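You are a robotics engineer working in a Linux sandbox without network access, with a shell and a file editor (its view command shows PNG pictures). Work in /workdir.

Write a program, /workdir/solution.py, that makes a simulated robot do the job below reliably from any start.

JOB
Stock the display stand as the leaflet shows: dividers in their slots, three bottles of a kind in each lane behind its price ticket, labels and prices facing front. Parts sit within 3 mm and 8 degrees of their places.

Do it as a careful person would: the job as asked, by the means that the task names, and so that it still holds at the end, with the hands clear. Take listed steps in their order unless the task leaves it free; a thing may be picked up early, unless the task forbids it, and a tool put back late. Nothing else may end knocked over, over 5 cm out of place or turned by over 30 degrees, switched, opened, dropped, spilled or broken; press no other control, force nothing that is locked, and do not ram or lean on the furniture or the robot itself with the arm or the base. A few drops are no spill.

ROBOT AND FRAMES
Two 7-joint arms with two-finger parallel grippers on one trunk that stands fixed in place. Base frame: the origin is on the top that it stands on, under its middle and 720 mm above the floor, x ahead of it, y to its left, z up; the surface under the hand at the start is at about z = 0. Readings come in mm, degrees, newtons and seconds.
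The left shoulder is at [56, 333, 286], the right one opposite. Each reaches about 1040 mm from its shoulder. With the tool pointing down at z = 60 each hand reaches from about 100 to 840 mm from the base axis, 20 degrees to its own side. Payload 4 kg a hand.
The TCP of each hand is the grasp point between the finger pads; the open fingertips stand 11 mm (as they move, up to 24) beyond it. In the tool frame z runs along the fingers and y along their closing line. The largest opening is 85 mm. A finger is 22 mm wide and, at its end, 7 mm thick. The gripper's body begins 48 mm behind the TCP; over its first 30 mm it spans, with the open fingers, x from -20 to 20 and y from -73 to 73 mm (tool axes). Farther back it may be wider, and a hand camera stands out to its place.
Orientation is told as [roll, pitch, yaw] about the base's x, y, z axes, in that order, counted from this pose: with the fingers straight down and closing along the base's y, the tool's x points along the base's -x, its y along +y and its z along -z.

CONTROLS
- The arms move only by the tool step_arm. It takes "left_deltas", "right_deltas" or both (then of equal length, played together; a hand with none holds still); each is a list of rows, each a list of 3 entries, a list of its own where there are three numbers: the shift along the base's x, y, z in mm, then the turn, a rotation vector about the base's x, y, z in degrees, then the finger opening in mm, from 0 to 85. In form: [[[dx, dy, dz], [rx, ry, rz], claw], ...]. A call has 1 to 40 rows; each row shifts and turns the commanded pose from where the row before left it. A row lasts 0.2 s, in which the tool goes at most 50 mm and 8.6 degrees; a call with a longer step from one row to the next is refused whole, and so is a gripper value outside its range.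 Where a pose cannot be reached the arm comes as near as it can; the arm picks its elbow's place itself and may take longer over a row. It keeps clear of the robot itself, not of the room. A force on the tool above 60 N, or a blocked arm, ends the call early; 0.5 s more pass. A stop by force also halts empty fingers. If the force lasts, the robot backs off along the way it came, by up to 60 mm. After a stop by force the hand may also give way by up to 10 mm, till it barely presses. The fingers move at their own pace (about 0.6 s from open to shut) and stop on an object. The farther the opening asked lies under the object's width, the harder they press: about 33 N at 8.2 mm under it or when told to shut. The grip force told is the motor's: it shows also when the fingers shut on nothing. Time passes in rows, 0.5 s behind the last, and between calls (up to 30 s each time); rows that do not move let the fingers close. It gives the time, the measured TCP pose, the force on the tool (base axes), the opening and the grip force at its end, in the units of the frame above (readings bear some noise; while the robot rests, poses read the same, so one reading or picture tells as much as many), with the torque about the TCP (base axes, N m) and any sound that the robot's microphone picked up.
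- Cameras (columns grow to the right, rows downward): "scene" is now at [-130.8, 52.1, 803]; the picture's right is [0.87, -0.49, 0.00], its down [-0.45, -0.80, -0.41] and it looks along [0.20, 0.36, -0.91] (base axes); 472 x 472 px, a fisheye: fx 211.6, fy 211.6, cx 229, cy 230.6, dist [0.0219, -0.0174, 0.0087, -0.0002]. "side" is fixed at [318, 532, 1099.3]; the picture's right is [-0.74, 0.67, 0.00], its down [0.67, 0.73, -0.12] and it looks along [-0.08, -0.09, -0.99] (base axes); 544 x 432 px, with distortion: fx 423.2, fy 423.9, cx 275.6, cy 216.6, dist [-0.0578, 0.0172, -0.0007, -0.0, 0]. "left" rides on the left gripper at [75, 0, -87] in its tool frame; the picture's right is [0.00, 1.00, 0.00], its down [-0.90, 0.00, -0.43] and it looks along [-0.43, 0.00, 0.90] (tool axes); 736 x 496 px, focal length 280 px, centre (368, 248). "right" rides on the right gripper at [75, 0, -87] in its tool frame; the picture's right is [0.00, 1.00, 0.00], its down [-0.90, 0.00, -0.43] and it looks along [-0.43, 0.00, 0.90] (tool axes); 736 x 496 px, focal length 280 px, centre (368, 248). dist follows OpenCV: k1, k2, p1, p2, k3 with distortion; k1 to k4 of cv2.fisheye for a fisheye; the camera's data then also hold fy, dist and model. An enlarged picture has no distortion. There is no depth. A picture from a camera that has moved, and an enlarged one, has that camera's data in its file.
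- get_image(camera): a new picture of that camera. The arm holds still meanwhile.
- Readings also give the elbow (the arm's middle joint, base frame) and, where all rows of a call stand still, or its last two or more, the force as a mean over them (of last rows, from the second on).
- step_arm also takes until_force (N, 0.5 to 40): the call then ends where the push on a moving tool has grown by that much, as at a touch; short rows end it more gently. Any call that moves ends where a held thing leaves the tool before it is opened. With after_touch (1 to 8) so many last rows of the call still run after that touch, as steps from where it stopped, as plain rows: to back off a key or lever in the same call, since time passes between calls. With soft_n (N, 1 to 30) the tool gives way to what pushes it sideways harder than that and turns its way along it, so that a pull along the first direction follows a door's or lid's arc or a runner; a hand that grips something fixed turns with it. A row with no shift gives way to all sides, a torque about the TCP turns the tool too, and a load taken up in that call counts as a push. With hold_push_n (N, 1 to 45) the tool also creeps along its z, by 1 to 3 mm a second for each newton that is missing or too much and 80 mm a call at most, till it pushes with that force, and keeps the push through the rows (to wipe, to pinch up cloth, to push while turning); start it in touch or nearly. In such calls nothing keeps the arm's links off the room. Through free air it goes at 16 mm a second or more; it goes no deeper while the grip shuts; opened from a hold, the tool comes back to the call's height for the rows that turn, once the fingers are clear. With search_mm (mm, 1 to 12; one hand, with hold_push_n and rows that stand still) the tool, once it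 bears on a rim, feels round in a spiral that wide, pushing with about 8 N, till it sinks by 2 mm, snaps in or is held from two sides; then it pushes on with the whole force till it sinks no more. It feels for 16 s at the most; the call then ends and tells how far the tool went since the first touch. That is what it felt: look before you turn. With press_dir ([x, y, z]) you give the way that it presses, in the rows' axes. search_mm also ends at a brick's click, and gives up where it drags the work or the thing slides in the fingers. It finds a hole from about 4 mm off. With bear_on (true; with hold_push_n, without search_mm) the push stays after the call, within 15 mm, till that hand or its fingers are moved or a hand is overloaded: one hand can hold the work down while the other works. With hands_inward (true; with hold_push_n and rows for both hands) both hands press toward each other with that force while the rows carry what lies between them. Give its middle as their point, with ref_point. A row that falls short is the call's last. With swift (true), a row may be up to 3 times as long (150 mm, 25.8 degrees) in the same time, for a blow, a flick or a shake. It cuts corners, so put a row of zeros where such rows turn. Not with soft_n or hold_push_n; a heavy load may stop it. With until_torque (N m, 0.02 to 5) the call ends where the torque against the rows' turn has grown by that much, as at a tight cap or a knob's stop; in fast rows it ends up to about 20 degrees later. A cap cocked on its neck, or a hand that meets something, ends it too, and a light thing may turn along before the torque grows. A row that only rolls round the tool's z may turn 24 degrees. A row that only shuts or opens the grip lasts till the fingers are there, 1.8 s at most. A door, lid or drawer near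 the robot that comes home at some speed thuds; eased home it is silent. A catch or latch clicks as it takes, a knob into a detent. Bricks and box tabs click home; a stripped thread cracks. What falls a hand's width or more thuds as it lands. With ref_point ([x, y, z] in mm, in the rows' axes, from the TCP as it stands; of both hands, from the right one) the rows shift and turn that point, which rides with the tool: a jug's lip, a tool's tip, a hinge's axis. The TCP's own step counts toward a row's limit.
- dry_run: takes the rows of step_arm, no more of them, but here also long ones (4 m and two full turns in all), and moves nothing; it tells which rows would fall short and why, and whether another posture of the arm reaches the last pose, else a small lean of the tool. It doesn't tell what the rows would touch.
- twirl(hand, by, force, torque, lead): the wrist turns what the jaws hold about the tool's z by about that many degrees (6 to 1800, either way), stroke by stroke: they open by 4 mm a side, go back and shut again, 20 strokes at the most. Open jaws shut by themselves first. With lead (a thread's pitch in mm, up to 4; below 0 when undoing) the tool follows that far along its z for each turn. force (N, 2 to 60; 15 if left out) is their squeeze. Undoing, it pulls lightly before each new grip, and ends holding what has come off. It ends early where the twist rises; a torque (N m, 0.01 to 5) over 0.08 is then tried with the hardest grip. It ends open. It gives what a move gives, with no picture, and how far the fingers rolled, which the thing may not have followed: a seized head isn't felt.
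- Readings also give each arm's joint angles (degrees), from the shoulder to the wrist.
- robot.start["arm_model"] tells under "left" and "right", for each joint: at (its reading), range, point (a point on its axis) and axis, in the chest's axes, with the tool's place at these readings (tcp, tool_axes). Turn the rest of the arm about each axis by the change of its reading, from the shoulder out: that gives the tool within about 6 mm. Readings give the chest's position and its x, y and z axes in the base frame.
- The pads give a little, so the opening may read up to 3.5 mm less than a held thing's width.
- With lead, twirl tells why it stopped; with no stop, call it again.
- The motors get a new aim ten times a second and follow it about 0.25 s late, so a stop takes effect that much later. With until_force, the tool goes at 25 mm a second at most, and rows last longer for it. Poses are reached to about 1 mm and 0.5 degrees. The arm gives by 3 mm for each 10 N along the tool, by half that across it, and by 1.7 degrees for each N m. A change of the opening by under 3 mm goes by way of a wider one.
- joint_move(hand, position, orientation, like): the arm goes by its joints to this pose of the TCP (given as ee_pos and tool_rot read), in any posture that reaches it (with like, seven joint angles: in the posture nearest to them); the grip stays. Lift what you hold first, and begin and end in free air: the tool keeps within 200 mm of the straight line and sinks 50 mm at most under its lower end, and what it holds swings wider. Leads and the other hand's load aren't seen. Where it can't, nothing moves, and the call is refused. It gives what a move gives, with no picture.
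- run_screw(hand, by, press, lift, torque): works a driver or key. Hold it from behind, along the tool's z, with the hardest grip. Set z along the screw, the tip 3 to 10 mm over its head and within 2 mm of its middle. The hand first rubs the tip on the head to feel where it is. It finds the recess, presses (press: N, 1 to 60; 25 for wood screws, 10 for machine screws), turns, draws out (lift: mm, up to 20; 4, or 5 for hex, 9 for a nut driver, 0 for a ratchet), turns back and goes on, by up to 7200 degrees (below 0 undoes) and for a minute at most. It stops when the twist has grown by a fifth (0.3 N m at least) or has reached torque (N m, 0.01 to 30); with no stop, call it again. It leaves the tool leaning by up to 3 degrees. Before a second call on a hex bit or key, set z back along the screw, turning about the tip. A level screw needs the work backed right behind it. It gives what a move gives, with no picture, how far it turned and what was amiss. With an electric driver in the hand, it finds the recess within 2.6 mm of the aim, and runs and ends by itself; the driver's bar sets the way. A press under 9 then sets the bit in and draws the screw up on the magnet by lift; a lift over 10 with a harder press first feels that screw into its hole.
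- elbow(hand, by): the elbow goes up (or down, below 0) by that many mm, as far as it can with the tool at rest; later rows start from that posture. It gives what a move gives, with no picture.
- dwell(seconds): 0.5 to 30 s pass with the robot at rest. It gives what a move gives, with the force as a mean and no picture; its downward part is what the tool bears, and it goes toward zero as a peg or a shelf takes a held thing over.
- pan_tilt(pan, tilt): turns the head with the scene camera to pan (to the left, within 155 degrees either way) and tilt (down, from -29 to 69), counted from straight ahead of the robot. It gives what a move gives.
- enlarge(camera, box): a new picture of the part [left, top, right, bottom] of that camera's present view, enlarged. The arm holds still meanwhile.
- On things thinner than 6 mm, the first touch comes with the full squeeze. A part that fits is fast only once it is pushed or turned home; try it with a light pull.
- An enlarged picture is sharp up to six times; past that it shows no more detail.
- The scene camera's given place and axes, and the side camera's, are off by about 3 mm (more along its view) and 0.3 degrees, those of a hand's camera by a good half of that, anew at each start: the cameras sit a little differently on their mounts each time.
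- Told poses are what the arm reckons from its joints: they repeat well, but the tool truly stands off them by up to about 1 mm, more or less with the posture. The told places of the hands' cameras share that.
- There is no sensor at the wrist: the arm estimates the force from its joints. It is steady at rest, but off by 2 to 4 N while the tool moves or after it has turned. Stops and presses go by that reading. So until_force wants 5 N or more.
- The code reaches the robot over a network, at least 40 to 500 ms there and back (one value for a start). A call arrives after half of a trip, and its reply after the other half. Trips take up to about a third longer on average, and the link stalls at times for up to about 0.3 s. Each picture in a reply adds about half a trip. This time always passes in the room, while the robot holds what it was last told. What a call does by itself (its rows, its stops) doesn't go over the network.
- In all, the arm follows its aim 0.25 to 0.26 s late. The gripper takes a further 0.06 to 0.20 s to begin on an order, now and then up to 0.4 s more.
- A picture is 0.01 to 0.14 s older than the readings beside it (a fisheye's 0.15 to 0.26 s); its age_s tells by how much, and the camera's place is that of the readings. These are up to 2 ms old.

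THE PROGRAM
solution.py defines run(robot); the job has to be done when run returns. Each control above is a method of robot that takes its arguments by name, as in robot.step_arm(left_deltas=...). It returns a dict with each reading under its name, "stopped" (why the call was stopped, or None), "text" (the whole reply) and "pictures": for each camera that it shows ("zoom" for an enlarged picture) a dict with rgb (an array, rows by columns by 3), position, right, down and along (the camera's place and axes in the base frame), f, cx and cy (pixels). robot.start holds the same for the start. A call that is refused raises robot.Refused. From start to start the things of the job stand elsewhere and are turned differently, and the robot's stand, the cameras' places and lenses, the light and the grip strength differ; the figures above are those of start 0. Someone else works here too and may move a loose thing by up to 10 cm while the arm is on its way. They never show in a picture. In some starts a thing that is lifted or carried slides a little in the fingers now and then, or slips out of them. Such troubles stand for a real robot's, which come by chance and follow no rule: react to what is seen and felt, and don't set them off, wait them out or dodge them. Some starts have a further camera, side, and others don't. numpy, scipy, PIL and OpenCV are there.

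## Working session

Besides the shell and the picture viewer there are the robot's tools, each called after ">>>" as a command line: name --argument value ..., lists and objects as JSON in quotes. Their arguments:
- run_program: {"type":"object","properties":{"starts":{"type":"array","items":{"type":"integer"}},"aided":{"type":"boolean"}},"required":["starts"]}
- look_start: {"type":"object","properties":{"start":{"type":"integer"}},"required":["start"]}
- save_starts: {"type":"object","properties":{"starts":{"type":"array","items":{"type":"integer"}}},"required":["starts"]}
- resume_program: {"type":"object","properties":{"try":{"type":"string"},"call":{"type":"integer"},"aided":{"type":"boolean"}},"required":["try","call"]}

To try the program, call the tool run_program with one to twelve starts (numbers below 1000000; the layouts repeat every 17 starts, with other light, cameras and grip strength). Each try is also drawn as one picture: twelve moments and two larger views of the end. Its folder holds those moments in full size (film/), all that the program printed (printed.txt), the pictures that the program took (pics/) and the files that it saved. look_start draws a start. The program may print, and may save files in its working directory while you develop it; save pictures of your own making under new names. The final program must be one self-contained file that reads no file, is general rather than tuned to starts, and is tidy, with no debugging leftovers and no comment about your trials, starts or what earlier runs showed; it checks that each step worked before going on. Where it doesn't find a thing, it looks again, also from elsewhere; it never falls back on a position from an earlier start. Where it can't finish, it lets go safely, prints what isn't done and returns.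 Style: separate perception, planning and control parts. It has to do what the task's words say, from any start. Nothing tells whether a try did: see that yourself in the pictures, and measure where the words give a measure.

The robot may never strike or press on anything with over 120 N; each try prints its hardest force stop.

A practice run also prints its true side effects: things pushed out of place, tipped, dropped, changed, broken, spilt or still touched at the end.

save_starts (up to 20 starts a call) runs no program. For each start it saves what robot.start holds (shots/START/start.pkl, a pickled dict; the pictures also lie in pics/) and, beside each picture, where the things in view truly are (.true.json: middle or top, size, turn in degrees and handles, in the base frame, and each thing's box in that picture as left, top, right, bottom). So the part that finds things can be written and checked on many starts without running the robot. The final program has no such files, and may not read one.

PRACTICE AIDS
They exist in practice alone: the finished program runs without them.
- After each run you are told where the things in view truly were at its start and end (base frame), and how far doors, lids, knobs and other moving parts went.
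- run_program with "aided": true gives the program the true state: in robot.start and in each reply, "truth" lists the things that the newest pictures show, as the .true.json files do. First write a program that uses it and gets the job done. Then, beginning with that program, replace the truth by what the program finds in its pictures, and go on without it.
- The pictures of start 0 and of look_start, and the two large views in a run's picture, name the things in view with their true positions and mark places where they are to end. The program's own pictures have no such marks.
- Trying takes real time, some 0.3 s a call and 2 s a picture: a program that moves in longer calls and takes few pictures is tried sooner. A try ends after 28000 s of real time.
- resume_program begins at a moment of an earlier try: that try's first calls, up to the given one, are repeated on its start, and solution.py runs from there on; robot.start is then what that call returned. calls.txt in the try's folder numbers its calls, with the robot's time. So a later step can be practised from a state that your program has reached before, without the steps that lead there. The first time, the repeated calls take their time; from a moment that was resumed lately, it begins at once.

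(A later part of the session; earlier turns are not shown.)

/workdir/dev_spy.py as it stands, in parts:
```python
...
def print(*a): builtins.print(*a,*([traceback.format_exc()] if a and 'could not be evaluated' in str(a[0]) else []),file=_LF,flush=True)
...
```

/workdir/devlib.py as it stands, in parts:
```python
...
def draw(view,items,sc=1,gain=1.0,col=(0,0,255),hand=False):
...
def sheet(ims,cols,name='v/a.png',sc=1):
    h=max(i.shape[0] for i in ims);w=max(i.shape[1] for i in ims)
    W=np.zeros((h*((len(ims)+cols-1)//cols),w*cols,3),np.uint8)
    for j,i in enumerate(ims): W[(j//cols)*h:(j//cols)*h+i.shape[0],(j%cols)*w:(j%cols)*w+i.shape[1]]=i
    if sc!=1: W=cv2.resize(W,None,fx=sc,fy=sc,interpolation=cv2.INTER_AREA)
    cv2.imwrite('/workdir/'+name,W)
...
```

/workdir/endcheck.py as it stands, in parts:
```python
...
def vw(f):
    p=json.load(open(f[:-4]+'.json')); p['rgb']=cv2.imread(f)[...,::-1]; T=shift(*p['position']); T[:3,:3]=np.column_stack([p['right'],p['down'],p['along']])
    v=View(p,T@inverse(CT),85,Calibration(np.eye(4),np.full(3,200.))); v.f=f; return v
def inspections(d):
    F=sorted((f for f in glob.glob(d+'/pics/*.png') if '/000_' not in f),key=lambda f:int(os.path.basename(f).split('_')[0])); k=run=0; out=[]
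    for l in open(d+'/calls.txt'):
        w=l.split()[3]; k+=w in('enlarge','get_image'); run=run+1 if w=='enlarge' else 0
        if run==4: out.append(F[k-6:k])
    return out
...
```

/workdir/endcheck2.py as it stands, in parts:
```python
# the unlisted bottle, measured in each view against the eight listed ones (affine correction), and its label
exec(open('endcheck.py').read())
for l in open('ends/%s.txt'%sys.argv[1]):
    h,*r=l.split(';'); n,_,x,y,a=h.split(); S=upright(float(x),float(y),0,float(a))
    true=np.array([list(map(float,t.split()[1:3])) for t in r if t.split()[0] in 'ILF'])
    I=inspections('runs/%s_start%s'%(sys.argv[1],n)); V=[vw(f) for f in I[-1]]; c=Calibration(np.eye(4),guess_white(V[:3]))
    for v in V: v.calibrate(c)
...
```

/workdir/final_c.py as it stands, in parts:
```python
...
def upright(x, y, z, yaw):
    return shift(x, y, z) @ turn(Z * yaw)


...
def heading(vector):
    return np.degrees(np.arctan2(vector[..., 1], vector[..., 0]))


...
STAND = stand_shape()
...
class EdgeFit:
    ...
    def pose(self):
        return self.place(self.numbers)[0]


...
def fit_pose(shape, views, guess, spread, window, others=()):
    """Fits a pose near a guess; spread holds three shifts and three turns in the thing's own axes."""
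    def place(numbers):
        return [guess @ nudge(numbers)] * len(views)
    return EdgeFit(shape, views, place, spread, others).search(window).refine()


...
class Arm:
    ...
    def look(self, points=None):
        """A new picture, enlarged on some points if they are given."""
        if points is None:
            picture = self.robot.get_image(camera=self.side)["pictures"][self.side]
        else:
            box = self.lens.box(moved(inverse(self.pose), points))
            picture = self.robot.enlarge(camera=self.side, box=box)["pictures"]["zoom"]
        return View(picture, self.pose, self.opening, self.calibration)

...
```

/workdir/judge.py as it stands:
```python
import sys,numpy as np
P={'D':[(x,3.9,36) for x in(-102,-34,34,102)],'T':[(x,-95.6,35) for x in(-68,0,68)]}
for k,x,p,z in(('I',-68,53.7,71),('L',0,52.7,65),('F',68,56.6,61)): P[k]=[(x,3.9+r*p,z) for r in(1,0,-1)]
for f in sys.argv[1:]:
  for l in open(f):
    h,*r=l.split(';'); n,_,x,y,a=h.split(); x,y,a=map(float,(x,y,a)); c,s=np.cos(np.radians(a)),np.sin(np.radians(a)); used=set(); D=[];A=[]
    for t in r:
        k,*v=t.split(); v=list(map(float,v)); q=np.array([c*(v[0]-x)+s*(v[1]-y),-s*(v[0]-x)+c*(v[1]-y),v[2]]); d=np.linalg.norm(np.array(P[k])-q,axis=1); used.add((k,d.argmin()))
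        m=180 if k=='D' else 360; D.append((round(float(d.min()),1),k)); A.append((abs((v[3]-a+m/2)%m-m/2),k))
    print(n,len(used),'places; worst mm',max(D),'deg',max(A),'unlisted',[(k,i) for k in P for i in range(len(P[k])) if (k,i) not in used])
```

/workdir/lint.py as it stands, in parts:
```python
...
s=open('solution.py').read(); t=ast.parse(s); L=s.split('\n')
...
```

>>> run_program --starts '[424,425,426,427,428,429,430,431]'

```text
start 424: the program ran to its end; ended at 1255 s after 772 calls; force stops 0; side effects: none; picture: runs/044_start424/film.png
truly, at the start (base frame, mm): display stand middle [245.0, -101.0, 37.0], turned -92.0 degrees; lane divider middle [319.0, -262.0, 30.0], turned -88.0 degrees; lane divider middle [320.0, -298.0, 30.0], turned -88.0 degrees; lane divider middle [321.0, -334.0, 30.0], turned -88.0 degrees; lane divider middle [323.0, -370.0, 30.0], turned -88.0 degrees; price ticket middle [142.0, -460.0, 29.0], turned -97.0 degrees; price ticket middle [163.0, -285.0, 29.0], turned -97.0 degrees; price ticket middle [153.0, -373.0, 29.0], turned -97.0 degrees; sealed lutein bottle middle [158.0, 88.0, 51.0], turned -47.0 degrees; sealed iron bottle middle [187.0, 177.0, 57.0], turned -155.0 degrees; sealed fish oil bottle middle [47.0, 230.0, 47.0], turned -101.0 degrees; sealed fish oil bottle middle [295.0, 90.0, 47.0], turned -124.0 degrees; sealed lutein bottle middle [282.0, 176.0, 51.0], turned -19.0 degrees; sealed iron bottle middle [273.0, 264.0, 57.0], turned -80.0 degrees; sealed iron bottle middle [423.0, 23.0, 57.0], turned -57.0 degrees; sealed fish oil bottle middle [387.0, 109.0, 47.0], turned 174.0 degrees
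truly, at the end (base frame, mm): display stand middle [245.0, -101.0, 37.0], turned -92.0 degrees; lane divider middle [252.0, 1.0, 36.0], turned 88.0 degrees; lane divider middle [251.0, -67.0, 36.0], turned 88.0 degrees; lane divider middle [248.0, -135.0, 36.0], turned 88.0 degrees; lane divider middle [246.0, -203.0, 36.0], turned -92.0 degrees; price ticket middle [152.0, -29.0, 35.0], turned -92.0 degrees; price ticket middle [149.0, -97.0, 35.0], turned -92.0 degrees; price ticket middle [147.0, -166.0, 35.0], turned -92.0 degrees; sealed lutein bottle middle [196.0, -99.0, 65.0], turned -91.0 degrees; sealed iron bottle middle [251.0, -33.0, 71.0], turned -92.0 degrees; sealed fish oil bottle middle [190.0, -166.0, 61.0], turned -90.0 degrees; sealed fish oil bottle middle [247.0, -170.0, 61.0], turned -93.0 degrees; sealed lutein bottle middle [249.0, -101.0, 65.0], turned -91.0 degrees; sealed iron bottle middle [198.0, -32.0, 71.0], turned -92.0 degrees; sealed iron bottle middle [306.0, -34.0, 71.0], turned -91.0 degrees; sealed fish oil bottle middle [305.0, -171.0, 61.0], turned -91.0 degrees
Setback: the iron bottle slipped out of the right hand
The stand is stocked.

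start 425: the program ran to its end; ended at 1199 s after 703 calls; force stops 0; side effects: none; picture: runs/044_start425/film.png
truly, at the start (base frame, mm): display stand middle [293.0, 356.0, 37.0], turned -91.0 degrees; lane divider middle [367.0, 188.0, 30.0], turned -89.0 degrees; lane divider middle [368.0, 152.0, 30.0], turned -89.0 degrees; lane divider middle [369.0, 116.0, 30.0], turned -89.0 degrees; lane divider middle [370.0, 80.0, 30.0], turned -89.0 degrees; price ticket middle [169.0, 0.0, 29.0], turned -73.0 degrees; price ticket middle [118.0, 169.0, 29.0], turned -73.0 degrees; price ticket middle [143.0, 84.0, 29.0], turned -73.0 degrees; sealed lutein bottle middle [232.0, 544.0, 51.0], turned -58.0 degrees; sealed iron bottle middle [109.0, 597.0, 57.0], turned -163.0 degrees; sealed fish oil bottle middle [213.0, 627.0, 47.0], turned -79.0 degrees; sealed fish oil bottle middle [334.0, 527.0, 47.0], turned -126.0 degrees; sealed lutein bottle middle [331.0, 627.0, 51.0], turned -29.0 degrees; sealed iron bottle middle [320.0, 713.0, 57.0], turned -82.0 degrees; sealed iron bottle middle [442.0, 531.0, 57.0], turned -27.0 degrees; sealed fish oil bottle middle [414.0, 635.0, 47.0], turned -176.0 degrees
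truly, at the end (base frame, mm): display stand middle [302.0, 352.0, 37.0], turned -86.0 degrees; lane divider middle [314.0, 250.0, 36.0], turned -86.0 degrees; lane divider middle [300.0, 453.0, 36.0], turned -86.0 degrees; lane divider middle [304.0, 386.0, 36.0], turned -86.0 degrees; lane divider middle [308.0, 318.0, 36.0], turned -86.0 degrees; price ticket middle [202.0, 414.0, 35.0], turned -86.0 degrees; price ticket middle [207.0, 346.0, 35.0], turned -86.0 degrees; price ticket middle [212.0, 277.0, 35.0], turned -86.0 degrees; sealed lutein bottle middle [254.0, 347.0, 65.0], turned -85.0 degrees; sealed iron bottle middle [248.0, 417.0, 71.0], turned -86.0 degrees; sealed fish oil bottle middle [312.0, 283.0, 61.0], turned -85.0 degrees; sealed fish oil bottle middle [254.0, 280.0, 61.0], turned -86.0 degrees; sealed lutein bottle middle [359.0, 355.0, 65.0], turned -86.0 degrees; sealed iron bottle middle [356.0, 423.0, 71.0], turned -86.0 degrees; sealed iron bottle middle [302.0, 419.0, 71.0], turned -86.0 degrees; sealed fish oil bottle middle [368.0, 288.0, 61.0], turned -87.0 degrees
Setback: the divider does not go into its place
The stand is stocked.

start 426: the program ran to its end; ended at 846 s after 573 calls; force stops 0; side effects: none; picture: runs/044_start426/film.png
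truly, at the start (base frame, mm): display stand middle [361.0, 45.0, 37.0], turned -91.0 degrees; lane divider middle [390.0, -130.0, 30.0], turned -71.0 degrees; lane divider middle [402.0, -164.0, 30.0], turned -71.0 degrees; lane divider middle [414.0, -198.0, 30.0], turned -71.0 degrees; lane divider middle [426.0, -232.0, 30.0], turned -71.0 degrees; price ticket middle [190.0, -219.0, 29.0], turned -63.0 degrees; price ticket middle [111.0, -62.0, 29.0], turned -63.0 degrees; price ticket middle [151.0, -140.0, 29.0], turned -63.0 degrees; sealed lutein bottle middle [221.0, 279.0, 51.0], turned -33.0 degrees; sealed iron bottle middle [125.0, 204.0, 57.0], turned -162.0 degrees; sealed fish oil bottle middle [200.0, 442.0, 47.0], turned -102.0 degrees; sealed fish oil bottle middle [323.0, 234.0, 47.0], turned -120.0 degrees; sealed lutein bottle middle [317.0, 347.0, 51.0], turned -24.0 degrees; sealed iron bottle middle [326.0, 460.0, 57.0], turned -101.0 degrees; sealed iron bottle middle [422.0, 234.0, 57.0], turned -45.0 degrees; sealed fish oil bottle middle [402.0, 322.0, 47.0], turned -170.0 degrees
truly, at the end (base frame, mm): display stand middle [361.0, 45.0, 37.0], turned -91.0 degrees; lane divider middle [364.0, -57.0, 36.0], turned -91.0 degrees; lane divider middle [365.0, 11.0, 36.0], turned 89.0 degrees; lane divider middle [366.0, 79.0, 36.0], turned 89.0 degrees; lane divider middle [367.0, 147.0, 36.0], turned 89.0 degrees; price ticket middle [266.0, 114.0, 35.0], turned -91.0 degrees; price ticket middle [266.0, 46.0, 35.0], turned -91.0 degrees; price ticket middle [264.0, -21.0, 35.0], turned -91.0 degrees; sealed lutein bottle middle [365.0, 44.0, 65.0], turned -90.0 degrees; sealed iron bottle middle [311.0, 113.0, 71.0], turned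 -88.0 degrees; sealed fish oil bottle middle [308.0, -22.0, 61.0], turned -90.0 degrees; sealed fish oil bottle middle [364.0, -22.0, 61.0], turned -91.0 degrees; sealed lutein bottle middle [313.0, 46.0, 65.0], turned -90.0 degrees; sealed iron bottle middle [366.0, 113.0, 71.0], turned -91.0 degrees; sealed iron bottle middle [421.0, 112.0, 71.0], turned -90.0 degrees; sealed fish oil bottle middle [421.0, -24.0, 61.0], turned -90.0 degrees
The stand is stocked.

start 427: the program ran to its end; ended at 1062 s after 639 calls; force stops 0; side effects: none; picture: runs/044_start427/film.png
truly, at the start (base frame, mm): display stand middle [312.0, 358.0, 37.0], turned -85.0 degrees; lane divider middle [391.0, 181.0, 30.0], turned -84.0 degrees; lane divider middle [395.0, 145.0, 30.0], turned -84.0 degrees; lane divider middle [399.0, 110.0, 30.0], turned -84.0 degrees; lane divider middle [403.0, 74.0, 30.0], turned -84.0 degrees; price ticket middle [156.0, 32.0, 29.0], turned -74.0 degrees; price ticket middle [107.0, 201.0, 29.0], turned -74.0 degrees; price ticket middle [131.0, 116.0, 29.0], turned -74.0 degrees; sealed lutein bottle middle [237.0, 545.0, 51.0], turned -48.0 degrees; sealed iron bottle middle [149.0, 520.0, 57.0], turned 175.0 degrees; sealed fish oil bottle middle [142.0, 718.0, 47.0], turned -103.0 degrees; sealed fish oil bottle middle [337.0, 539.0, 47.0], turned -121.0 degrees; sealed lutein bottle middle [284.0, 641.0, 51.0], turned -39.0 degrees; sealed iron bottle middle [321.0, 725.0, 57.0], turned -86.0 degrees; sealed iron bottle middle [446.0, 540.0, 57.0], turned -60.0 degrees; sealed fish oil bottle middle [441.0, 630.0, 47.0], turned -180.0 degrees
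truly, at the end (base frame, mm): display stand middle [312.0, 358.0, 37.0], turned -85.0 degrees; lane divider middle [313.0, 393.0, 36.0], turned -84.0 degrees; lane divider middle [307.0, 461.0, 36.0], turned -85.0 degrees; lane divider middle [319.0, 325.0, 36.0], turned -84.0 degrees; lane divider middle [326.0, 258.0, 36.0], turned -85.0 degrees; price ticket middle [210.0, 418.0, 35.0], turned -84.0 degrees; price ticket middle [216.0, 349.0, 35.0], turned -84.0 degrees; price ticket middle [223.0, 282.0, 35.0], turned -84.0 degrees; sealed lutein bottle middle [264.0, 354.0, 65.0], turned -84.0 degrees; sealed iron bottle middle [256.0, 422.0, 71.0], turned -85.0 degrees; sealed fish oil bottle middle [322.0, 292.0, 61.0], turned -85.0 degrees; sealed fish oil bottle middle [266.0, 285.0, 61.0], turned -83.0 degrees; sealed lutein bottle middle [368.0, 363.0, 65.0], turned -85.0 degrees; sealed iron bottle middle [363.0, 432.0, 71.0], turned -84.0 degrees; sealed iron bottle middle [309.0, 427.0, 71.0], turned -85.0 degrees; sealed fish oil bottle middle [379.0, 297.0, 61.0], turned -85.0 degrees
Setback: the lutein bottle is not where it was
The stand is stocked.

start 428: the program ran to its end; ended at 2274 s after 1045 calls; force stops 0; side effects: week chew was pushed out of place; picture: runs/044_start428/film.png
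truly, at the start (base frame, mm): display stand middle [369.0, 348.0, 37.0], turned -89.0 degrees; lane divider middle [370.0, 142.0, 30.0], turned -93.0 degrees; lane divider middle [368.0, 106.0, 30.0], turned -93.0 degrees; lane divider middle [366.0, 71.0, 30.0], turned -93.0 degrees; lane divider middle [364.0, 35.0, 30.0], turned -93.0 degrees; price ticket middle [167.0, 9.0, 29.0], turned -68.0 degrees; price ticket middle [100.0, 172.0, 29.0], turned -68.0 degrees; price ticket middle [134.0, 91.0, 29.0], turned -68.0 degrees; sealed lutein bottle middle [195.0, 552.0, 51.0], turned -60.0 degrees; sealed iron bottle middle [108.0, 550.0, 57.0], turned 169.0 degrees; sealed fish oil bottle middle [210.0, 738.0, 47.0], turned -40.0 degrees; sealed fish oil bottle middle [323.0, 540.0, 47.0], turned -125.0 degrees; sealed lutein bottle middle [286.0, 656.0, 51.0], turned 1.0 degrees; sealed iron bottle middle [332.0, 750.0, 57.0], turned -94.0 degrees; sealed iron bottle middle [419.0, 544.0, 57.0], turned -27.0 degrees; sealed fish oil bottle middle [494.0, 640.0, 47.0], turned 177.0 degrees
truly, at the end (base frame, mm): display stand middle [369.0, 348.0, 37.0], turned -89.0 degrees; lane divider middle [375.0, 246.0, 36.0], turned 91.0 degrees; lane divider middle [374.0, 314.0, 36.0], turned -89.0 degrees; lane divider middle [372.0, 382.0, 36.0], turned -89.0 degrees; lane divider middle [371.0, 450.0, 36.0], turned -89.0 degrees; price ticket middle [272.0, 414.0, 35.0], turned -89.0 degrees; price ticket middle [273.0, 346.0, 35.0], turned -88.0 degrees; price ticket middle [345.0, 45.0, 9.0], turned -92.0 degrees; sealed lutein bottle middle [195.0, 552.0, 51.0], turned -60.0 degrees; sealed iron bottle middle [108.0, 550.0, 57.0], turned 169.0 degrees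; sealed fish oil bottle middle [210.0, 738.0, 47.0], turned -40.0 degrees; sealed fish oil bottle middle [323.0, 540.0, 47.0], turned -125.0 degrees; sealed lutein bottle middle [286.0, 656.0, 51.0], turned 1.0 degrees; sealed iron bottle middle [332.0, 750.0, 57.0], turned -94.0 degrees; sealed iron bottle middle [419.0, 544.0, 57.0], turned -27.0 degrees; sealed fish oil bottle middle [494.0, 640.0, 47.0], turned 177.0 degrees
Setback: the fish oil ticket slipped out of the right hand
Setback: the fish oil ticket slipped out of the right hand
Setback: the left hand did not get hold of the fish oil ticket
Setback: the left hand did not get hold of the fish oil ticket
Setback: no fish oil ticket is in reach
Setback: the left hand did not get hold of the fish oil ticket
Setback: the left hand did not get hold of the fish oil ticket
Setback: the right hand did not get hold of the fish oil ticket
Setback: the left hand did not get hold of the fish oil ticket
Setback: the right hand did not get hold of the fish oil ticket
Setback: the left hand did not get hold of the fish oil ticket
Setback: the fish oil ticket slipped out of the left hand
Setback: the fish oil ticket is not where it was
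Not done: fish oil ticket, iron bottle, lutein bottle, fish oil bottle, iron bottle, lutein bottle, fish oil bottle, iron bottle, lutein bottle, fish oil bottle.

start 429: the program ran to its end; ended at 1324 s after 780 calls; force stops 0; side effects: none; picture: runs/044_start429/film.png
truly, at the start (base frame, mm): display stand middle [304.0, -137.0, 37.0], turned -87.0 degrees; lane divider middle [419.0, -351.0, 30.0], turned -93.0 degrees; lane divider middle [417.0, -387.0, 30.0], turned -93.0 degrees; lane divider middle [415.0, -423.0, 30.0], turned -93.0 degrees; lane divider middle [413.0, -458.0, 30.0], turned -93.0 degrees; price ticket middle [207.0, -485.0, 29.0], turned -76.0 degrees; price ticket middle [165.0, -314.0, 29.0], turned -76.0 degrees; price ticket middle [186.0, -399.0, 29.0], turned -76.0 degrees; sealed lutein bottle middle [237.0, 40.0, 51.0], turned -50.0 degrees; sealed iron bottle middle [237.0, 127.0, 57.0], turned -155.0 degrees; sealed fish oil bottle middle [145.0, 183.0, 47.0], turned -103.0 degrees; sealed fish oil bottle middle [323.0, 40.0, 47.0], turned -125.0 degrees; sealed lutein bottle middle [317.0, 146.0, 51.0], turned -6.0 degrees; sealed iron bottle middle [323.0, 242.0, 57.0], turned -94.0 degrees; sealed iron bottle middle [410.0, 40.0, 57.0], turned -38.0 degrees; sealed fish oil bottle middle [409.0, 127.0, 47.0], turned -170.0 degrees
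truly, at the end (base frame, mm): display stand middle [305.0, -137.0, 37.0], turned -87.0 degrees; lane divider middle [311.0, -170.0, 36.0], turned 93.0 degrees; lane divider middle [304.0, -35.0, 36.0], turned -87.0 degrees; lane divider middle [314.0, -239.0, 36.0], turned -87.0 degrees; lane divider middle [307.0, -102.0, 36.0], turned -87.0 degrees; price ticket middle [206.0, -74.0, 35.0], turned -87.0 degrees; price ticket middle [209.0, -142.0, 35.0], turned -87.0 degrees; price ticket middle [212.0, -210.0, 35.0], turned -87.0 degrees; sealed lutein bottle middle [309.0, -136.0, 65.0], turned -87.0 degrees; sealed iron bottle middle [252.0, -71.0, 71.0], turned -88.0 degrees; sealed fish oil bottle middle [256.0, -207.0, 61.0], turned -84.0 degrees; sealed fish oil bottle middle [369.0, -202.0, 61.0], turned -89.0 degrees; sealed lutein bottle middle [361.0, -134.0, 65.0], turned -86.0 degrees; sealed iron bottle middle [304.0, -69.0, 71.0], turned -86.0 degrees; sealed iron bottle middle [359.0, -66.0, 71.0], turned -86.0 degrees; sealed fish oil bottle middle [312.0, -203.0, 61.0], turned -88.0 degrees
Setback: the divider slipped out of the right hand
Setback: the lutein bottle is not where it was
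The stand is stocked.

start 430: the program ran to its end; ended at 1194 s after 679 calls; force stops 0; side effects: none; picture: runs/044_start430/film.png
truly, at the start (base frame, mm): display stand middle [291.0, 168.0, 37.0], turned -89.0 degrees; lane divider middle [432.0, -38.0, 30.0], turned -111.0 degrees; lane divider middle [420.0, -72.0, 30.0], turned -111.0 degrees; lane divider middle [407.0, -106.0, 30.0], turned -111.0 degrees; lane divider middle [394.0, -139.0, 30.0], turned -111.0 degrees; price ticket middle [146.0, -201.0, 29.0], turned -115.0 degrees; price ticket middle [222.0, -42.0, 29.0], turned -115.0 degrees; price ticket middle [184.0, -121.0, 29.0], turned -115.0 degrees; sealed lutein bottle middle [237.0, 340.0, 51.0], turned -50.0 degrees; sealed iron bottle middle [237.0, 427.0, 57.0], turned -155.0 degrees; sealed fish oil bottle middle [143.0, 442.0, 47.0], turned -61.0 degrees; sealed fish oil bottle middle [323.0, 340.0, 47.0], turned -125.0 degrees; sealed lutein bottle middle [320.0, 445.0, 51.0], turned -8.0 degrees; sealed iron bottle middle [325.0, 548.0, 57.0], turned -83.0 degrees; sealed iron bottle middle [409.0, 340.0, 57.0], turned -35.0 degrees; sealed fish oil bottle middle [409.0, 427.0, 47.0], turned -170.0 degrees
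truly, at the end (base frame, mm): display stand middle [311.0, 157.0, 37.0], turned -80.0 degrees; lane divider middle [297.0, 258.0, 36.0], turned 100.0 degrees; lane divider middle [309.0, 191.0, 36.0], turned -80.0 degrees; lane divider middle [333.0, 57.0, 36.0], turned -80.0 degrees; lane divider middle [321.0, 125.0, 36.0], turned -80.0 degrees; price ticket middle [205.0, 207.0, 35.0], turned -80.0 degrees; price ticket middle [216.0, 140.0, 35.0], turned -80.0 degrees; price ticket middle [228.0, 72.0, 35.0], turned -80.0 degrees; sealed lutein bottle middle [263.0, 149.0, 65.0], turned -80.0 degrees; sealed iron bottle middle [249.0, 214.0, 71.0], turned -77.0 degrees; sealed fish oil bottle middle [272.0, 81.0, 61.0], turned -79.0 degrees; sealed fish oil bottle middle [327.0, 90.0, 61.0], turned -81.0 degrees; sealed lutein bottle middle [316.0, 158.0, 65.0], turned -79.0 degrees; sealed iron bottle middle [303.0, 225.0, 71.0], turned -80.0 degrees; sealed iron bottle middle [356.0, 235.0, 71.0], turned -80.0 degrees; sealed fish oil bottle middle [383.0, 100.0, 61.0], turned -79.0 degrees
Setback: the divider does not go into its place
The stand is stocked.

start 431: the program ran to its end; ended at 860 s after 550 calls; force stops 0; side effects: none; picture: runs/044_start431/film.png
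truly, at the start (base frame, mm): display stand middle [314.0, 105.0, 37.0], turned -84.0 degrees; lane divider middle [336.0, -103.0, 30.0], turned -92.0 degrees; lane divider middle [335.0, -139.0, 30.0], turned -92.0 degrees; lane divider middle [333.0, -175.0, 30.0], turned -92.0 degrees; lane divider middle [332.0, -211.0, 30.0], turned -92.0 degrees; price ticket middle [190.0, -261.0, 29.0], turned -93.0 degrees; price ticket middle [200.0, -85.0, 29.0], turned -93.0 degrees; price ticket middle [195.0, -173.0, 29.0], turned -93.0 degrees; sealed lutein bottle middle [109.0, 215.0, 51.0], turned -75.0 degrees; sealed iron bottle middle [187.0, 377.0, 57.0], turned -155.0 degrees; sealed fish oil bottle middle [88.0, 439.0, 47.0], turned -48.0 degrees; sealed fish oil bottle middle [276.0, 291.0, 47.0], turned -132.0 degrees; sealed lutein bottle middle [327.0, 373.0, 51.0], turned -1.0 degrees; sealed iron bottle middle [273.0, 482.0, 57.0], turned -91.0 degrees; sealed iron bottle middle [365.0, 283.0, 57.0], turned -27.0 degrees; sealed fish oil bottle middle [498.0, 348.0, 47.0], turned 156.0 degrees
truly, at the end (base frame, mm): display stand middle [315.0, 105.0, 37.0], turned -84.0 degrees; lane divider middle [315.0, 139.0, 36.0], turned 96.0 degrees; lane divider middle [307.0, 207.0, 36.0], turned 96.0 degrees; lane divider middle [323.0, 71.0, 36.0], turned -83.0 degrees; lane divider middle [330.0, 4.0, 36.0], turned 96.0 degrees; price ticket middle [212.0, 161.0, 35.0], turned -84.0 degrees; price ticket middle [220.0, 93.0, 35.0], turned -84.0 degrees; price ticket middle [227.0, 26.0, 35.0], turned -84.0 degrees; sealed lutein bottle middle [267.0, 99.0, 65.0], turned -83.0 degrees; sealed iron bottle middle [258.0, 166.0, 71.0], turned -84.0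 degrees; sealed fish oil bottle middle [271.0, 32.0, 61.0], turned -83.0 degrees; sealed fish oil bottle middle [326.0, 38.0, 61.0], turned -83.0 degrees; sealed lutein bottle middle [319.0, 105.0, 65.0], turned -82.0 degrees; sealed iron bottle middle [311.0, 172.0, 71.0], turned -84.0 degrees; sealed iron bottle middle [365.0, 179.0, 71.0], turned -82.0 degrees; sealed fish oil bottle middle [383.0, 44.0, 61.0], turned -83.0 degrees
The stand is stocked.
```

```bash
cd /workdir && cat > ends/044.txt <<'E'
424 S 245 -101 -92; D 252 1 36 88; D 251 -67 36 88; D 248 -135 36 88; D 246 -203 36 -92; T 152 -29 35 -92; T 149 -97 35 -92; T 147 -166 35 -92; L 196 -99 65 -91; I 251 -33 71 -92; F 190 -166 61 -90; F 247 -170 61 -93; L 249 -101 65 -91; I 198 -32 71 -92; I 306 -34 71 -91; F 305 -171 61 -91
425 S 302 352 -86; D 314 250 36 -86; D 300 453 36 -86; D 304 386 36 -86; D 308 318 36 -86; T 202 414 35 -86; T 207 346 35 -86; T 212 277 35 -86; L 254 347 65 -85; I 248 417 71 -86; F 312 283 61 -85; F 254 280 61 -86; L 359 355 65 -86; I 356 423 71 -86; I 302 419 71 -86; F 368 288 61 -87
426 S 361 45 -91; D 364 -57 36 -91; D 365 11 36 89; D 366 79 36 89; D 367 147 36 89; T 266 114 35 -91; T 266 46 35 -91; T 264 -21 35 -91; L 365 44 65 -90; I 311 113 71 -88; F 308 -22 61 -90; F 364 -22 61 -91; L 313 46 65 -90; I 366 113 71 -91; I 421 112 71 -90; F 421 -24 61 -90
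427 S 312 358 -85; D 313 393 36 -84; D 307 461 36 -85; D 319 325 36 -84; D 326 258 36 -85; T 210 418 35 -84; T 216 349 35 -84; T 223 282 35 -84; L 264 354 65 -84; I 256 422 71 -85; F 322 292 61 -85; F 266 285 61 -83; L 368 363 65 -85; I 363 432 71 -84; I 309 427 71 -85; F 379 297 61 -85
429 S 305 -137 -87; D 311 -170 36 93; D 304 -35 36 -87; D 314 -239 36 -87; D 307 -102 36 -87; T 206 -74 35 -87; T 209 -142 35 -87; T 212 -210 35 -87; L 309 -136 65 -87; I 252 -71 71 -88; F 256 -207 61 -84; F 369 -202 61 -89; L 361 -134 65 -86; I 304 -69 71 -86; I 359 -66 71 -86; F 312 -203 61 -88
430 S 311 157 -80; D 297 258 36 100; D 309 191 36 -80; D 333 57 36 -80; D 321 125 36 -80; T 205 207 35 -80; T 216 140 35 -80; T 228 72 35 -80; L 263 149 65 -80; I 249 214 71 -77; F 272 81 61 -79; F 327 90 61 -81; L 316 158 65 -79; I 303 225 71 -80; I 356 235 71 -80; F 383 100 61 -79
431 S 315 105 -84; D 315 139 36 96; D 307 207 36 96; D 323 71 36 -83; D 330 4 36 96; T 212 161 35 -84; T 220 93 35 -84; T 227 26 35 -84; L 267 99 65 -83; I 258 166 71 -84; F 271 32 61 -83; F 326 38 61 -83; L 319 105 65 -82; I 311 172 71 -84; I 365 179 71 -82; F 383 44 61 -83
E
python3 judge.py ends/044.txt; timeout 120 python3 endcheck2.py 044; diff solution.py final_c.py && echo same
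```

```text
424 15 places; worst mm (1.9, 'F') deg (2.0, 'F') unlisted [('L', 0)]
425 15 places; worst mm (2.0, 'F') deg (1.0, 'L') unlisted [('L', 1)]
426 15 places; worst mm (1.6, 'I') deg (3.0, 'I') unlisted [('L', 0)]
427 15 places; worst mm (1.8, 'D') deg (2.0, 'F') unlisted [('L', 1)]
429 15 places; worst mm (1.8, 'F') deg (3.0, 'F') unlisted [('L', 2)]
430 15 places; worst mm (1.7, 'I') deg (3.0, 'I') unlisted [('L', 0)]
431 15 places; worst mm (2.0, 'T') deg (2.0, 'L') unlisted [('L', 0)]
424 lutein bottle row 0 ['1.0 mm (rms 0.4)', '0.6 mm (rms 0.3)', '0.9 mm (rms 0.3)'] ['0.8 deg (clarity 16)']
425 lutein bottle row 1 ['1.8 mm (rms 0.5)', '1.4 mm (rms 0.5)', '1.8 mm (rms 0.6)'] ['-0.2 deg (clarity 23)']
426 lutein bottle row 0 ['0.3 mm (rms 0.3)', '1.0 mm (rms 0.3)', '0.4 mm (rms 0.4)'] ['0.3 deg (clarity 18)']
427 lutein bottle row 1 ['1.6 mm (rms 0.3)', '1.9 mm (rms 0.4)', '2.2 mm (rms 0.3)'] ['-1.0 deg (clarity 19)', '-0.5 deg (clarity 15)']
429 lutein bottle row 2 ['0.9 mm (rms 0.3)', '1.2 mm (rms 0.5)', '0.9 mm (rms 0.4)'] ['-0.5 deg (clarity 23)']
430 lutein bottle row 0 ['1.1 mm (rms 0.3)', '0.6 mm (rms 0.5)', '1.2 mm (rms 0.4)'] ['-0.4 deg (clarity 16)']
431 lutein bottle row 0 ['1.9 mm (rms 0.4)', '2.0 mm (rms 0.3)', '1.1 mm (rms 0.6)'] ['1.0 deg (clarity 17)']
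same
```

View /workdir/runs/044_start428/film.png

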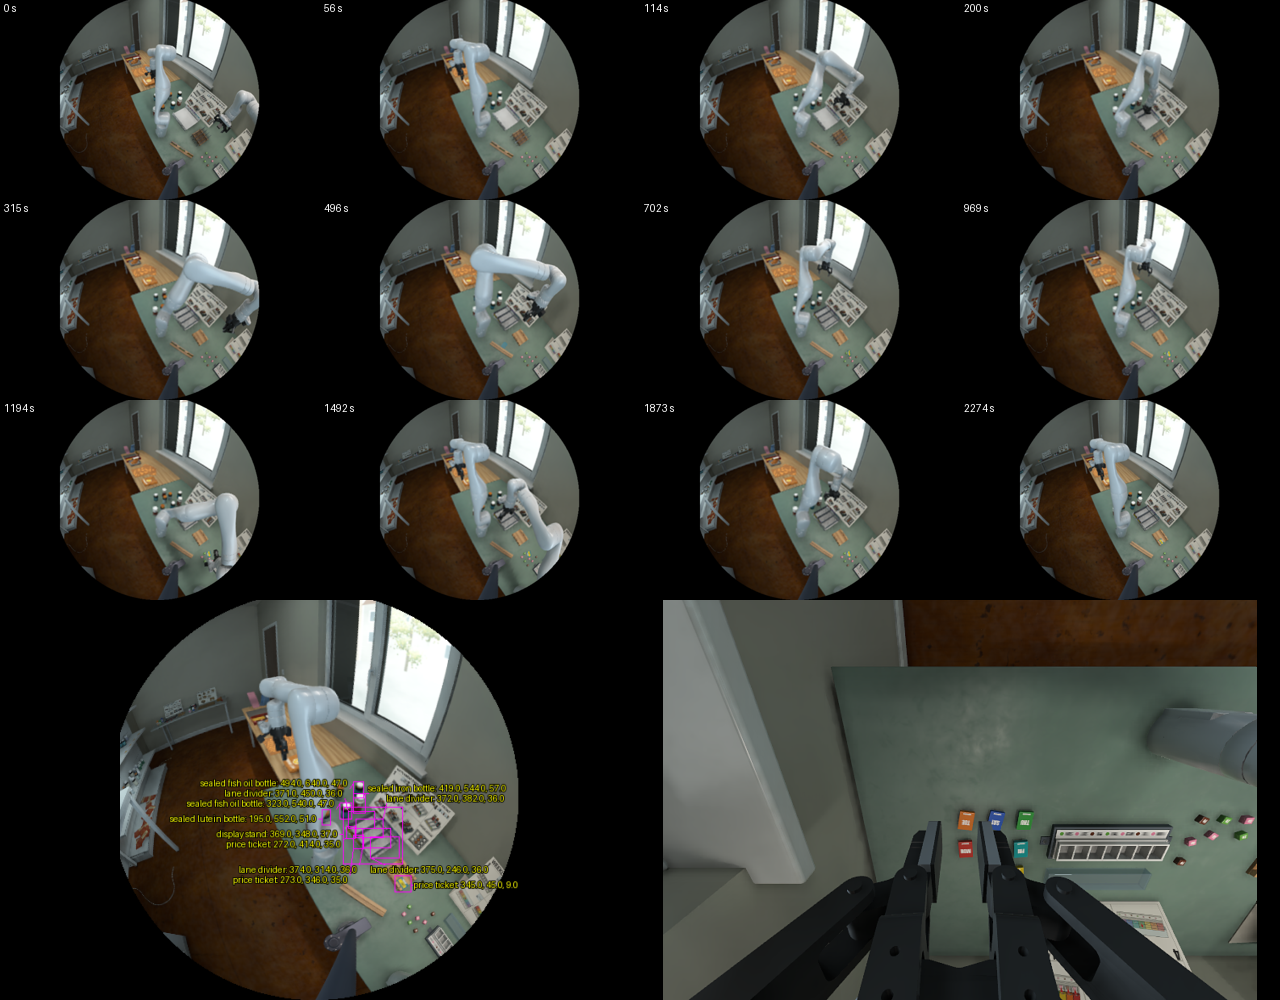

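>>> run_program --starts '[432,433]'

```text
start 432: the program ran to its end; ended at 929 s after 550 calls; force stops 0; side effects: none; picture: runs/045_start432/film.png
truly, at the start (base frame, mm): display stand middle [368.0, 358.0, 37.0], turned -95.0 degrees; lane divider middle [403.0, 133.0, 30.0], turned -109.0 degrees; lane divider middle [392.0, 99.0, 30.0], turned -109.0 degrees; lane divider middle [380.0, 65.0, 30.0], turned -109.0 degrees; lane divider middle [368.0, 31.0, 30.0], turned -109.0 degrees; price ticket middle [150.0, 56.0, 29.0], turned -71.0 degrees; price ticket middle [94.0, 223.0, 29.0], turned -71.0 degrees; price ticket middle [122.0, 139.0, 29.0], turned -71.0 degrees; sealed lutein bottle middle [132.0, 494.0, 51.0], turned -42.0 degrees; sealed iron bottle middle [117.0, 600.0, 57.0], turned 179.0 degrees; sealed fish oil bottle middle [232.0, 707.0, 47.0], turned -66.0 degrees; sealed fish oil bottle middle [323.0, 540.0, 47.0], turned -125.0 degrees; sealed lutein bottle middle [317.0, 620.0, 51.0], turned 0.0 degrees; sealed iron bottle middle [324.0, 714.0, 57.0], turned -79.0 degrees; sealed iron bottle middle [428.0, 541.0, 57.0], turned -40.0 degrees; sealed fish oil bottle middle [429.0, 634.0, 47.0], turned -172.0 degrees
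truly, at the end (base frame, mm): display stand middle [368.0, 358.0, 37.0], turned -95.0 degrees; lane divider middle [369.0, 324.0, 36.0], turned -95.0 degrees; lane divider middle [363.0, 256.0, 36.0], turned -95.0 degrees; lane divider middle [375.0, 392.0, 36.0], turned -95.0 degrees; lane divider middle [381.0, 459.0, 36.0], turned 85.0 degrees; price ticket middle [279.0, 434.0, 35.0], turned -95.0 degrees; price ticket middle [272.0, 366.0, 35.0], turned -95.0 degrees; price ticket middle [267.0, 299.0, 35.0], turned -95.0 degrees; sealed lutein bottle middle [320.0, 362.0, 65.0], turned -95.0 degrees; sealed iron bottle middle [378.0, 426.0, 71.0], turned -95.0 degrees; sealed fish oil bottle middle [366.0, 291.0, 61.0], turned -95.0 degrees; sealed fish oil bottle middle [311.0, 295.0, 61.0], turned -94.0 degrees; sealed lutein bottle middle [425.0, 352.0, 65.0], turned -95.0 degrees; sealed iron bottle middle [432.0, 419.0, 71.0], turned -95.0 degrees; sealed iron bottle middle [324.0, 429.0, 71.0], turned -95.0 degrees; sealed fish oil bottle middle [422.0, 285.0, 61.0], turned -96.0 degrees
The stand is stocked.

start 433: the program ran to its end; ended at 985 s after 584 calls; force stops 0; side effects: none; picture: runs/045_start433/film.png
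truly, at the start (base frame, mm): display stand middle [293.0, -146.0, 37.0], turned -94.0 degrees; lane divider middle [401.0, -321.0, 30.0], turned -107.0 degrees; lane divider middle [391.0, -356.0, 30.0], turned -107.0 degrees; lane divider middle [380.0, -390.0, 30.0], turned -107.0 degrees; lane divider middle [370.0, -425.0, 30.0], turned -107.0 degrees; price ticket middle [187.0, -522.0, 29.0], turned -98.0 degrees; price ticket middle [212.0, -348.0, 29.0], turned -98.0 degrees; price ticket middle [199.0, -435.0, 29.0], turned -98.0 degrees; sealed lutein bottle middle [201.0, 34.0, 51.0], turned -48.0 degrees; sealed iron bottle middle [240.0, 125.0, 57.0], turned -167.0 degrees; sealed fish oil bottle middle [147.0, 175.0, 47.0], turned -39.0 degrees; sealed fish oil bottle middle [323.0, 39.0, 47.0], turned -117.0 degrees; sealed lutein bottle middle [315.0, 126.0, 51.0], turned -1.0 degrees; sealed iron bottle middle [321.0, 256.0, 57.0], turned -79.0 degrees; sealed iron bottle middle [409.0, 40.0, 57.0], turned -35.0 degrees; sealed fish oil bottle middle [409.0, 131.0, 47.0], turned -170.0 degrees
truly, at the end (base frame, mm): display stand middle [293.0, -146.0, 37.0], turned -94.0 degrees; lane divider middle [300.0, -113.0, 36.0], turned 86.0 degrees; lane divider middle [305.0, -45.0, 36.0], turned 86.0 degrees; lane divider middle [295.0, -180.0, 36.0], turned -94.0 degrees; lane divider middle [290.0, -248.0, 36.0], turned -94.0 degrees; price ticket middle [202.0, -72.0, 35.0], turned -94.0 degrees; price ticket middle [197.0, -140.0, 35.0], turned -94.0 degrees; price ticket middle [193.0, -207.0, 35.0], turned -94.0 degrees; sealed lutein bottle middle [298.0, -147.0, 65.0], turned -92.0 degrees; sealed iron bottle middle [302.0, -80.0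, 71.0], turned -94.0 degrees; sealed fish oil bottle middle [235.0, -211.0, 61.0], turned -93.0 degrees; sealed fish oil bottle middle [292.0, -215.0, 61.0], turned -94.0 degrees; sealed lutein bottle middle [245.0, -142.0, 65.0], turned -93.0 degrees; sealed iron bottle middle [249.0, -74.0, 71.0], turned -94.0 degrees; sealed iron bottle middle [356.0, -84.0, 71.0], turned -94.0 degrees; sealed fish oil bottle middle [350.0, -219.0, 61.0], turned -95.0 degrees
The stand is stocked.
```

```bash
cd /workdir && cat > ends/045.txt <<'E'
432 S 368 358 -95; D 369 324 36 -95; D 363 256 36 -95; D 375 392 36 -95; D 381 459 36 85; T 279 434 35 -95; T 272 366 35 -95; T 267 299 35 -95; L 320 362 65 -95; I 378 426 71 -95; F 366 291 61 -95; F 311 295 61 -94; L 425 352 65 -95; I 432 419 71 -95; I 324 429 71 -95; F 422 285 61 -96
433 S 293 -146 -94; D 300 -113 36 86; D 305 -45 36 86; D 295 -180 36 -94; D 290 -248 36 -94; T 202 -72 35 -94; T 197 -140 35 -94; T 193 -207 35 -94; L 298 -147 65 -92; I 302 -80 71 -94; F 235 -211 61 -93; F 292 -215 61 -94; L 245 -142 65 -93; I 249 -74 71 -94; I 356 -84 71 -94; F 350 -219 61 -95
E
python3 judge.py ends/045.txt; timeout 100 python3 endcheck2.py 045
cat > t_fin.py <<'E'
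exec(open('endcheck.py').read())
ims=[]
for r in('044','045'):
  for l in open('ends/%s.txt'%r):
    n=l.split()[0]; im=draw(vw(inspections('runs/%s_start%s'%(r,n))[-1][2]),[]); cv2.putText(im,n,(5,30),0,1,(0,255,255),2); ims.append(im)
sheet(ims,3,sc=0.8)
for n,S in(('425',upright(293,356,0,-91)),('430',upright(291,168,0,-89))):
    d='runs/044_start'+n
    F=sorted((f for f in glob.glob(d+'/pics/*.png') if '/000_' not in f),key=lambda f:int(os.path.basename(f).split('_')[0]))
    C=[l.split() for l in open(d+'/calls.txt') if l.split()[3] in('enlarge','get_image')]
    out=[]
    for f,c in list(zip(F,C))[24:85]:
        if 'zoom' in f: continue
        fit=fit_pose(STAND,[vw(f)],S,(8,8,2,.2,.2,3),25,[])
        if fit.support>.55 and fit.count>100: out.append('%s:(%.0f,%.0f,%.0f)'%(c[0],*fit.pose[:2,3],heading(fit.pose[:3,0]))); S=upright(*fit.pose[:2,3],0,heading(fit.pose[:3,0]))
    print(n,' '.join(out)); print('  ',' '.join('%s%s'%(c[0],os.path.basename(f).split('_')[1][0]) for f,c in list(zip(F,C))[24:85]))
E
timeout 200 python3 t_fin.py; cmp solution.py final_c.py && python3 lint.py; grep -nE "open\(|pickle|truth|imwrite" solution.py | grep -v ease_open
```

```text
432 15 places; worst mm (1.9, 'I') deg (1.0, 'F') unlisted [('L', 1)]
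433 15 places; worst mm (2.0, 'I') deg (2.0, 'L') unlisted [('L', 0)]
432 lutein bottle row 1 ['0.9 mm (rms 0.4)', '1.1 mm (rms 0.5)', '1.2 mm (rms 0.4)'] ['0.1 deg (clarity 18)']
433 lutein bottle row 0 ['1.9 mm (rms 0.4)', '1.5 mm (rms 0.4)', '2.2 mm (rms 0.4)'] ['-0.2 deg (clarity 19)']
425 68:(295,357,-91) 75:(295,356,-91) 79:(295,356,-91) 94:(294,356,-91) 101:(295,357,-91) 120:(293,358,-90) 127:(294,357,-91) 156:(295,356,-91) 160:(294,356,-91) 167:(296,355,-90) 174:(297,355,-89) 180:(300,353,-88) 186:(301,353,-88) 193:(303,352,-87) 200:(304,352,-86) 217:(304,348,-86) 219:(306,361,-89) 221:(304,349,-86) 223:(305,350,-86) 225:(305,350,-86) 227:(304,351,-86) 230:(301,351,-86) 232:(302,353,-86) 234:(303,353,-86) 236:(304,350,-86) 238:(301,351,-86) 241:(304,351,-86) 243:(304,352,-86) 245:(302,353,-86) 265:(303,350,-86)
   65z 68l 75l 76z 79l 80z 91z 94l 101l 102z 105l 106z 117z 120l 127l 128z 131l 132z 146z 149r 156r 157z 160r 161z 167r 168z 174r 175z 180r 181z 186r 187z 193r 194z 200r 201z 213r 215r 217r 219r 221r 223r 225r 227r 230l 232l 234l 236l 238l 241l 243l 245l 248z 251z 254z 262z 265r 272r 273z 276r 277z
430 77:(295,168,-89) 81:(295,167,-89) 103:(295,167,-89) 107:(294,167,-89) 113:(295,169,-89) 119:(294,167,-89) 125:(295,167,-89) 131:(294,167,-89) 137:(295,168,-89) 143:(295,167,-89) 161:(306,154,-84) 163:(314,155,-80) 165:(313,158,-80) 167:(311,156,-80) 169:(311,156,-80) 171:(314,155,-80) 174:(311,153,-80) 176:(310,155,-79) 178:(311,157,-80) 182:(311,153,-80) 185:(312,156,-80) 187:(312,156,-80) 189:(309,156,-80) 206:(312,157,-80) 213:(312,157,-80) 217:(312,157,-80) 223:(312,157,-80) 229:(312,158,-80) 235:(312,157,-80) 241:(312,158,-80) 265:(312,158,-80)
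   67z 70r 77r 78z 81r 82z 93z 96r 103r 104z 107r 108z 113r 114z 119r 120z 125r 126z 131r 132z 137r 138z 143r 144z 156r 159r 161r 163r 165r 167r 169r 171r 174l 176l 178l 180l 182l 185l 187l 189l 192z 195z 198z 203z 206l 213l 214z 217l 218z 223l 224z 229l 230z 235l 236z 241l 242z 255z 258l 265l 266z
2684 lines; 0 >120; 0 >130; max 120
```

View /workdir/v/a.png

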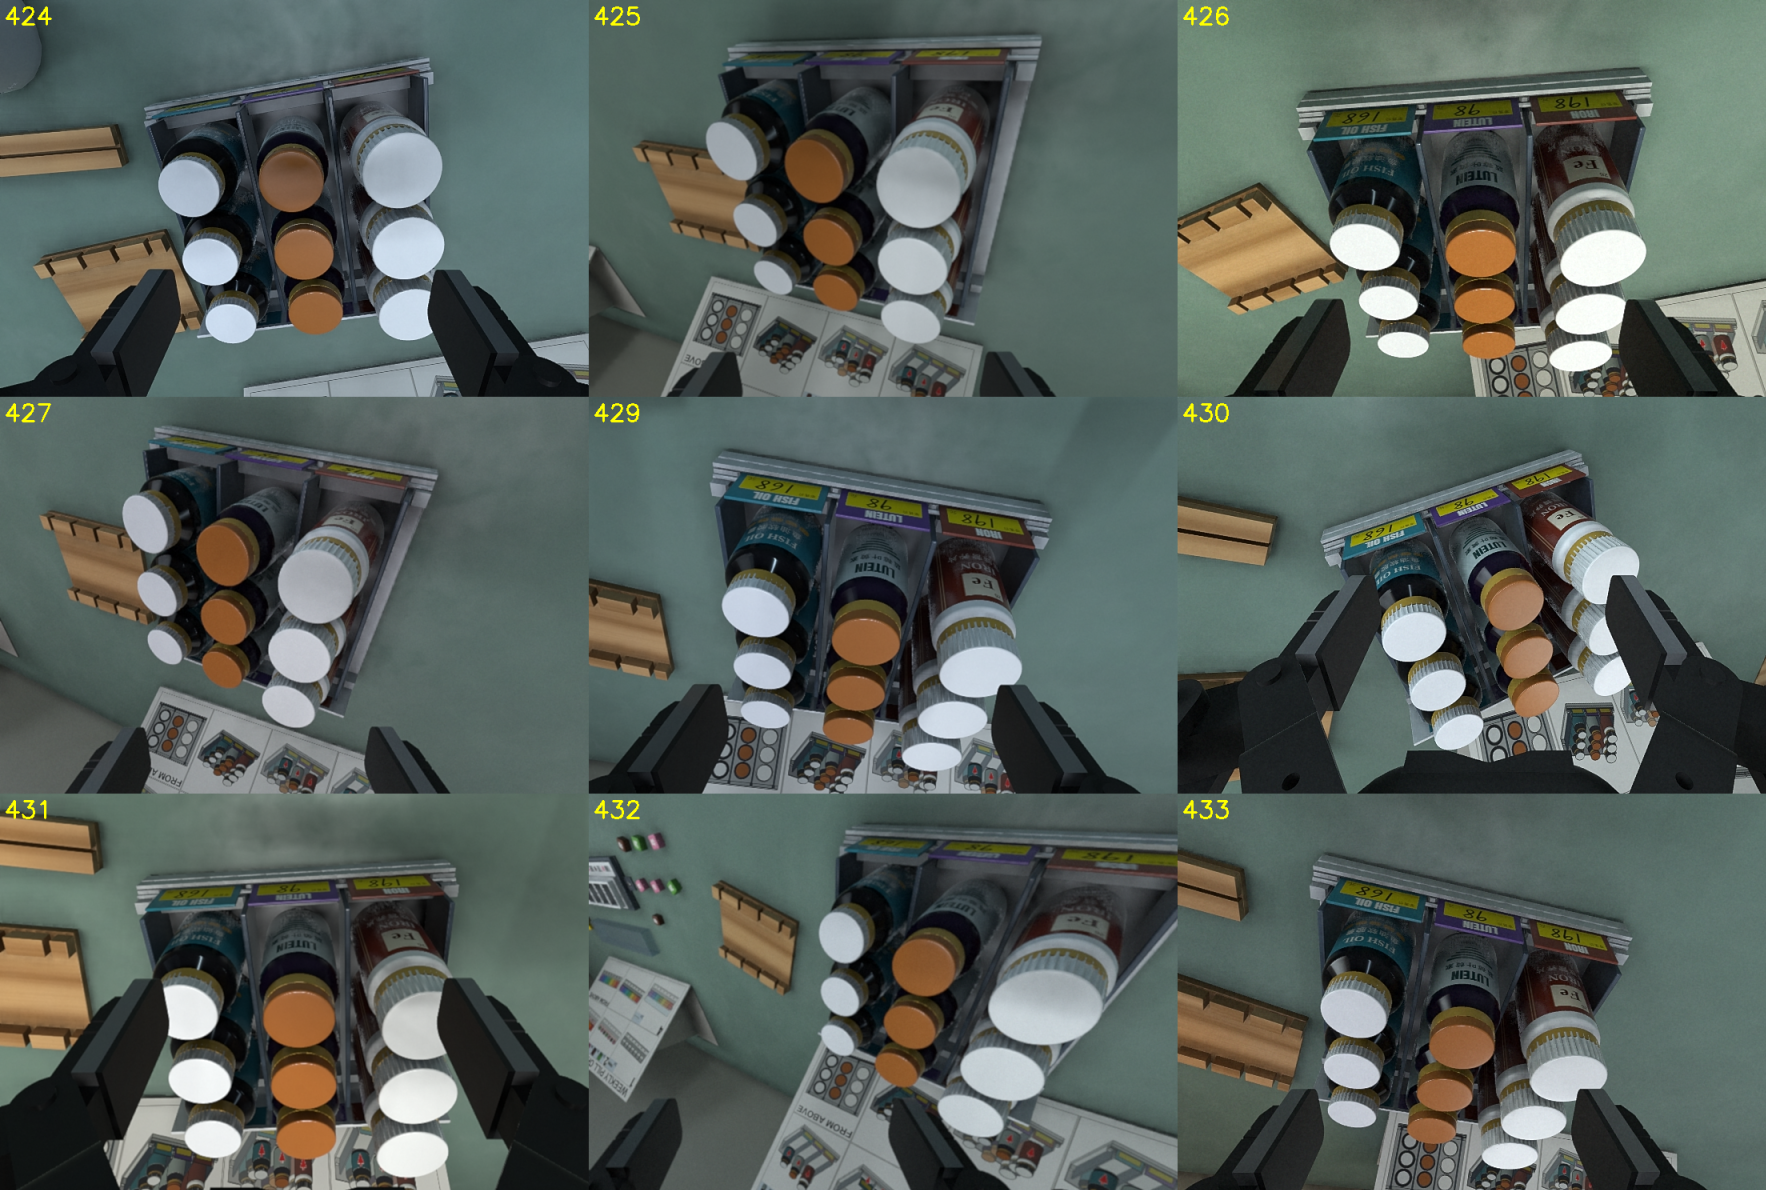

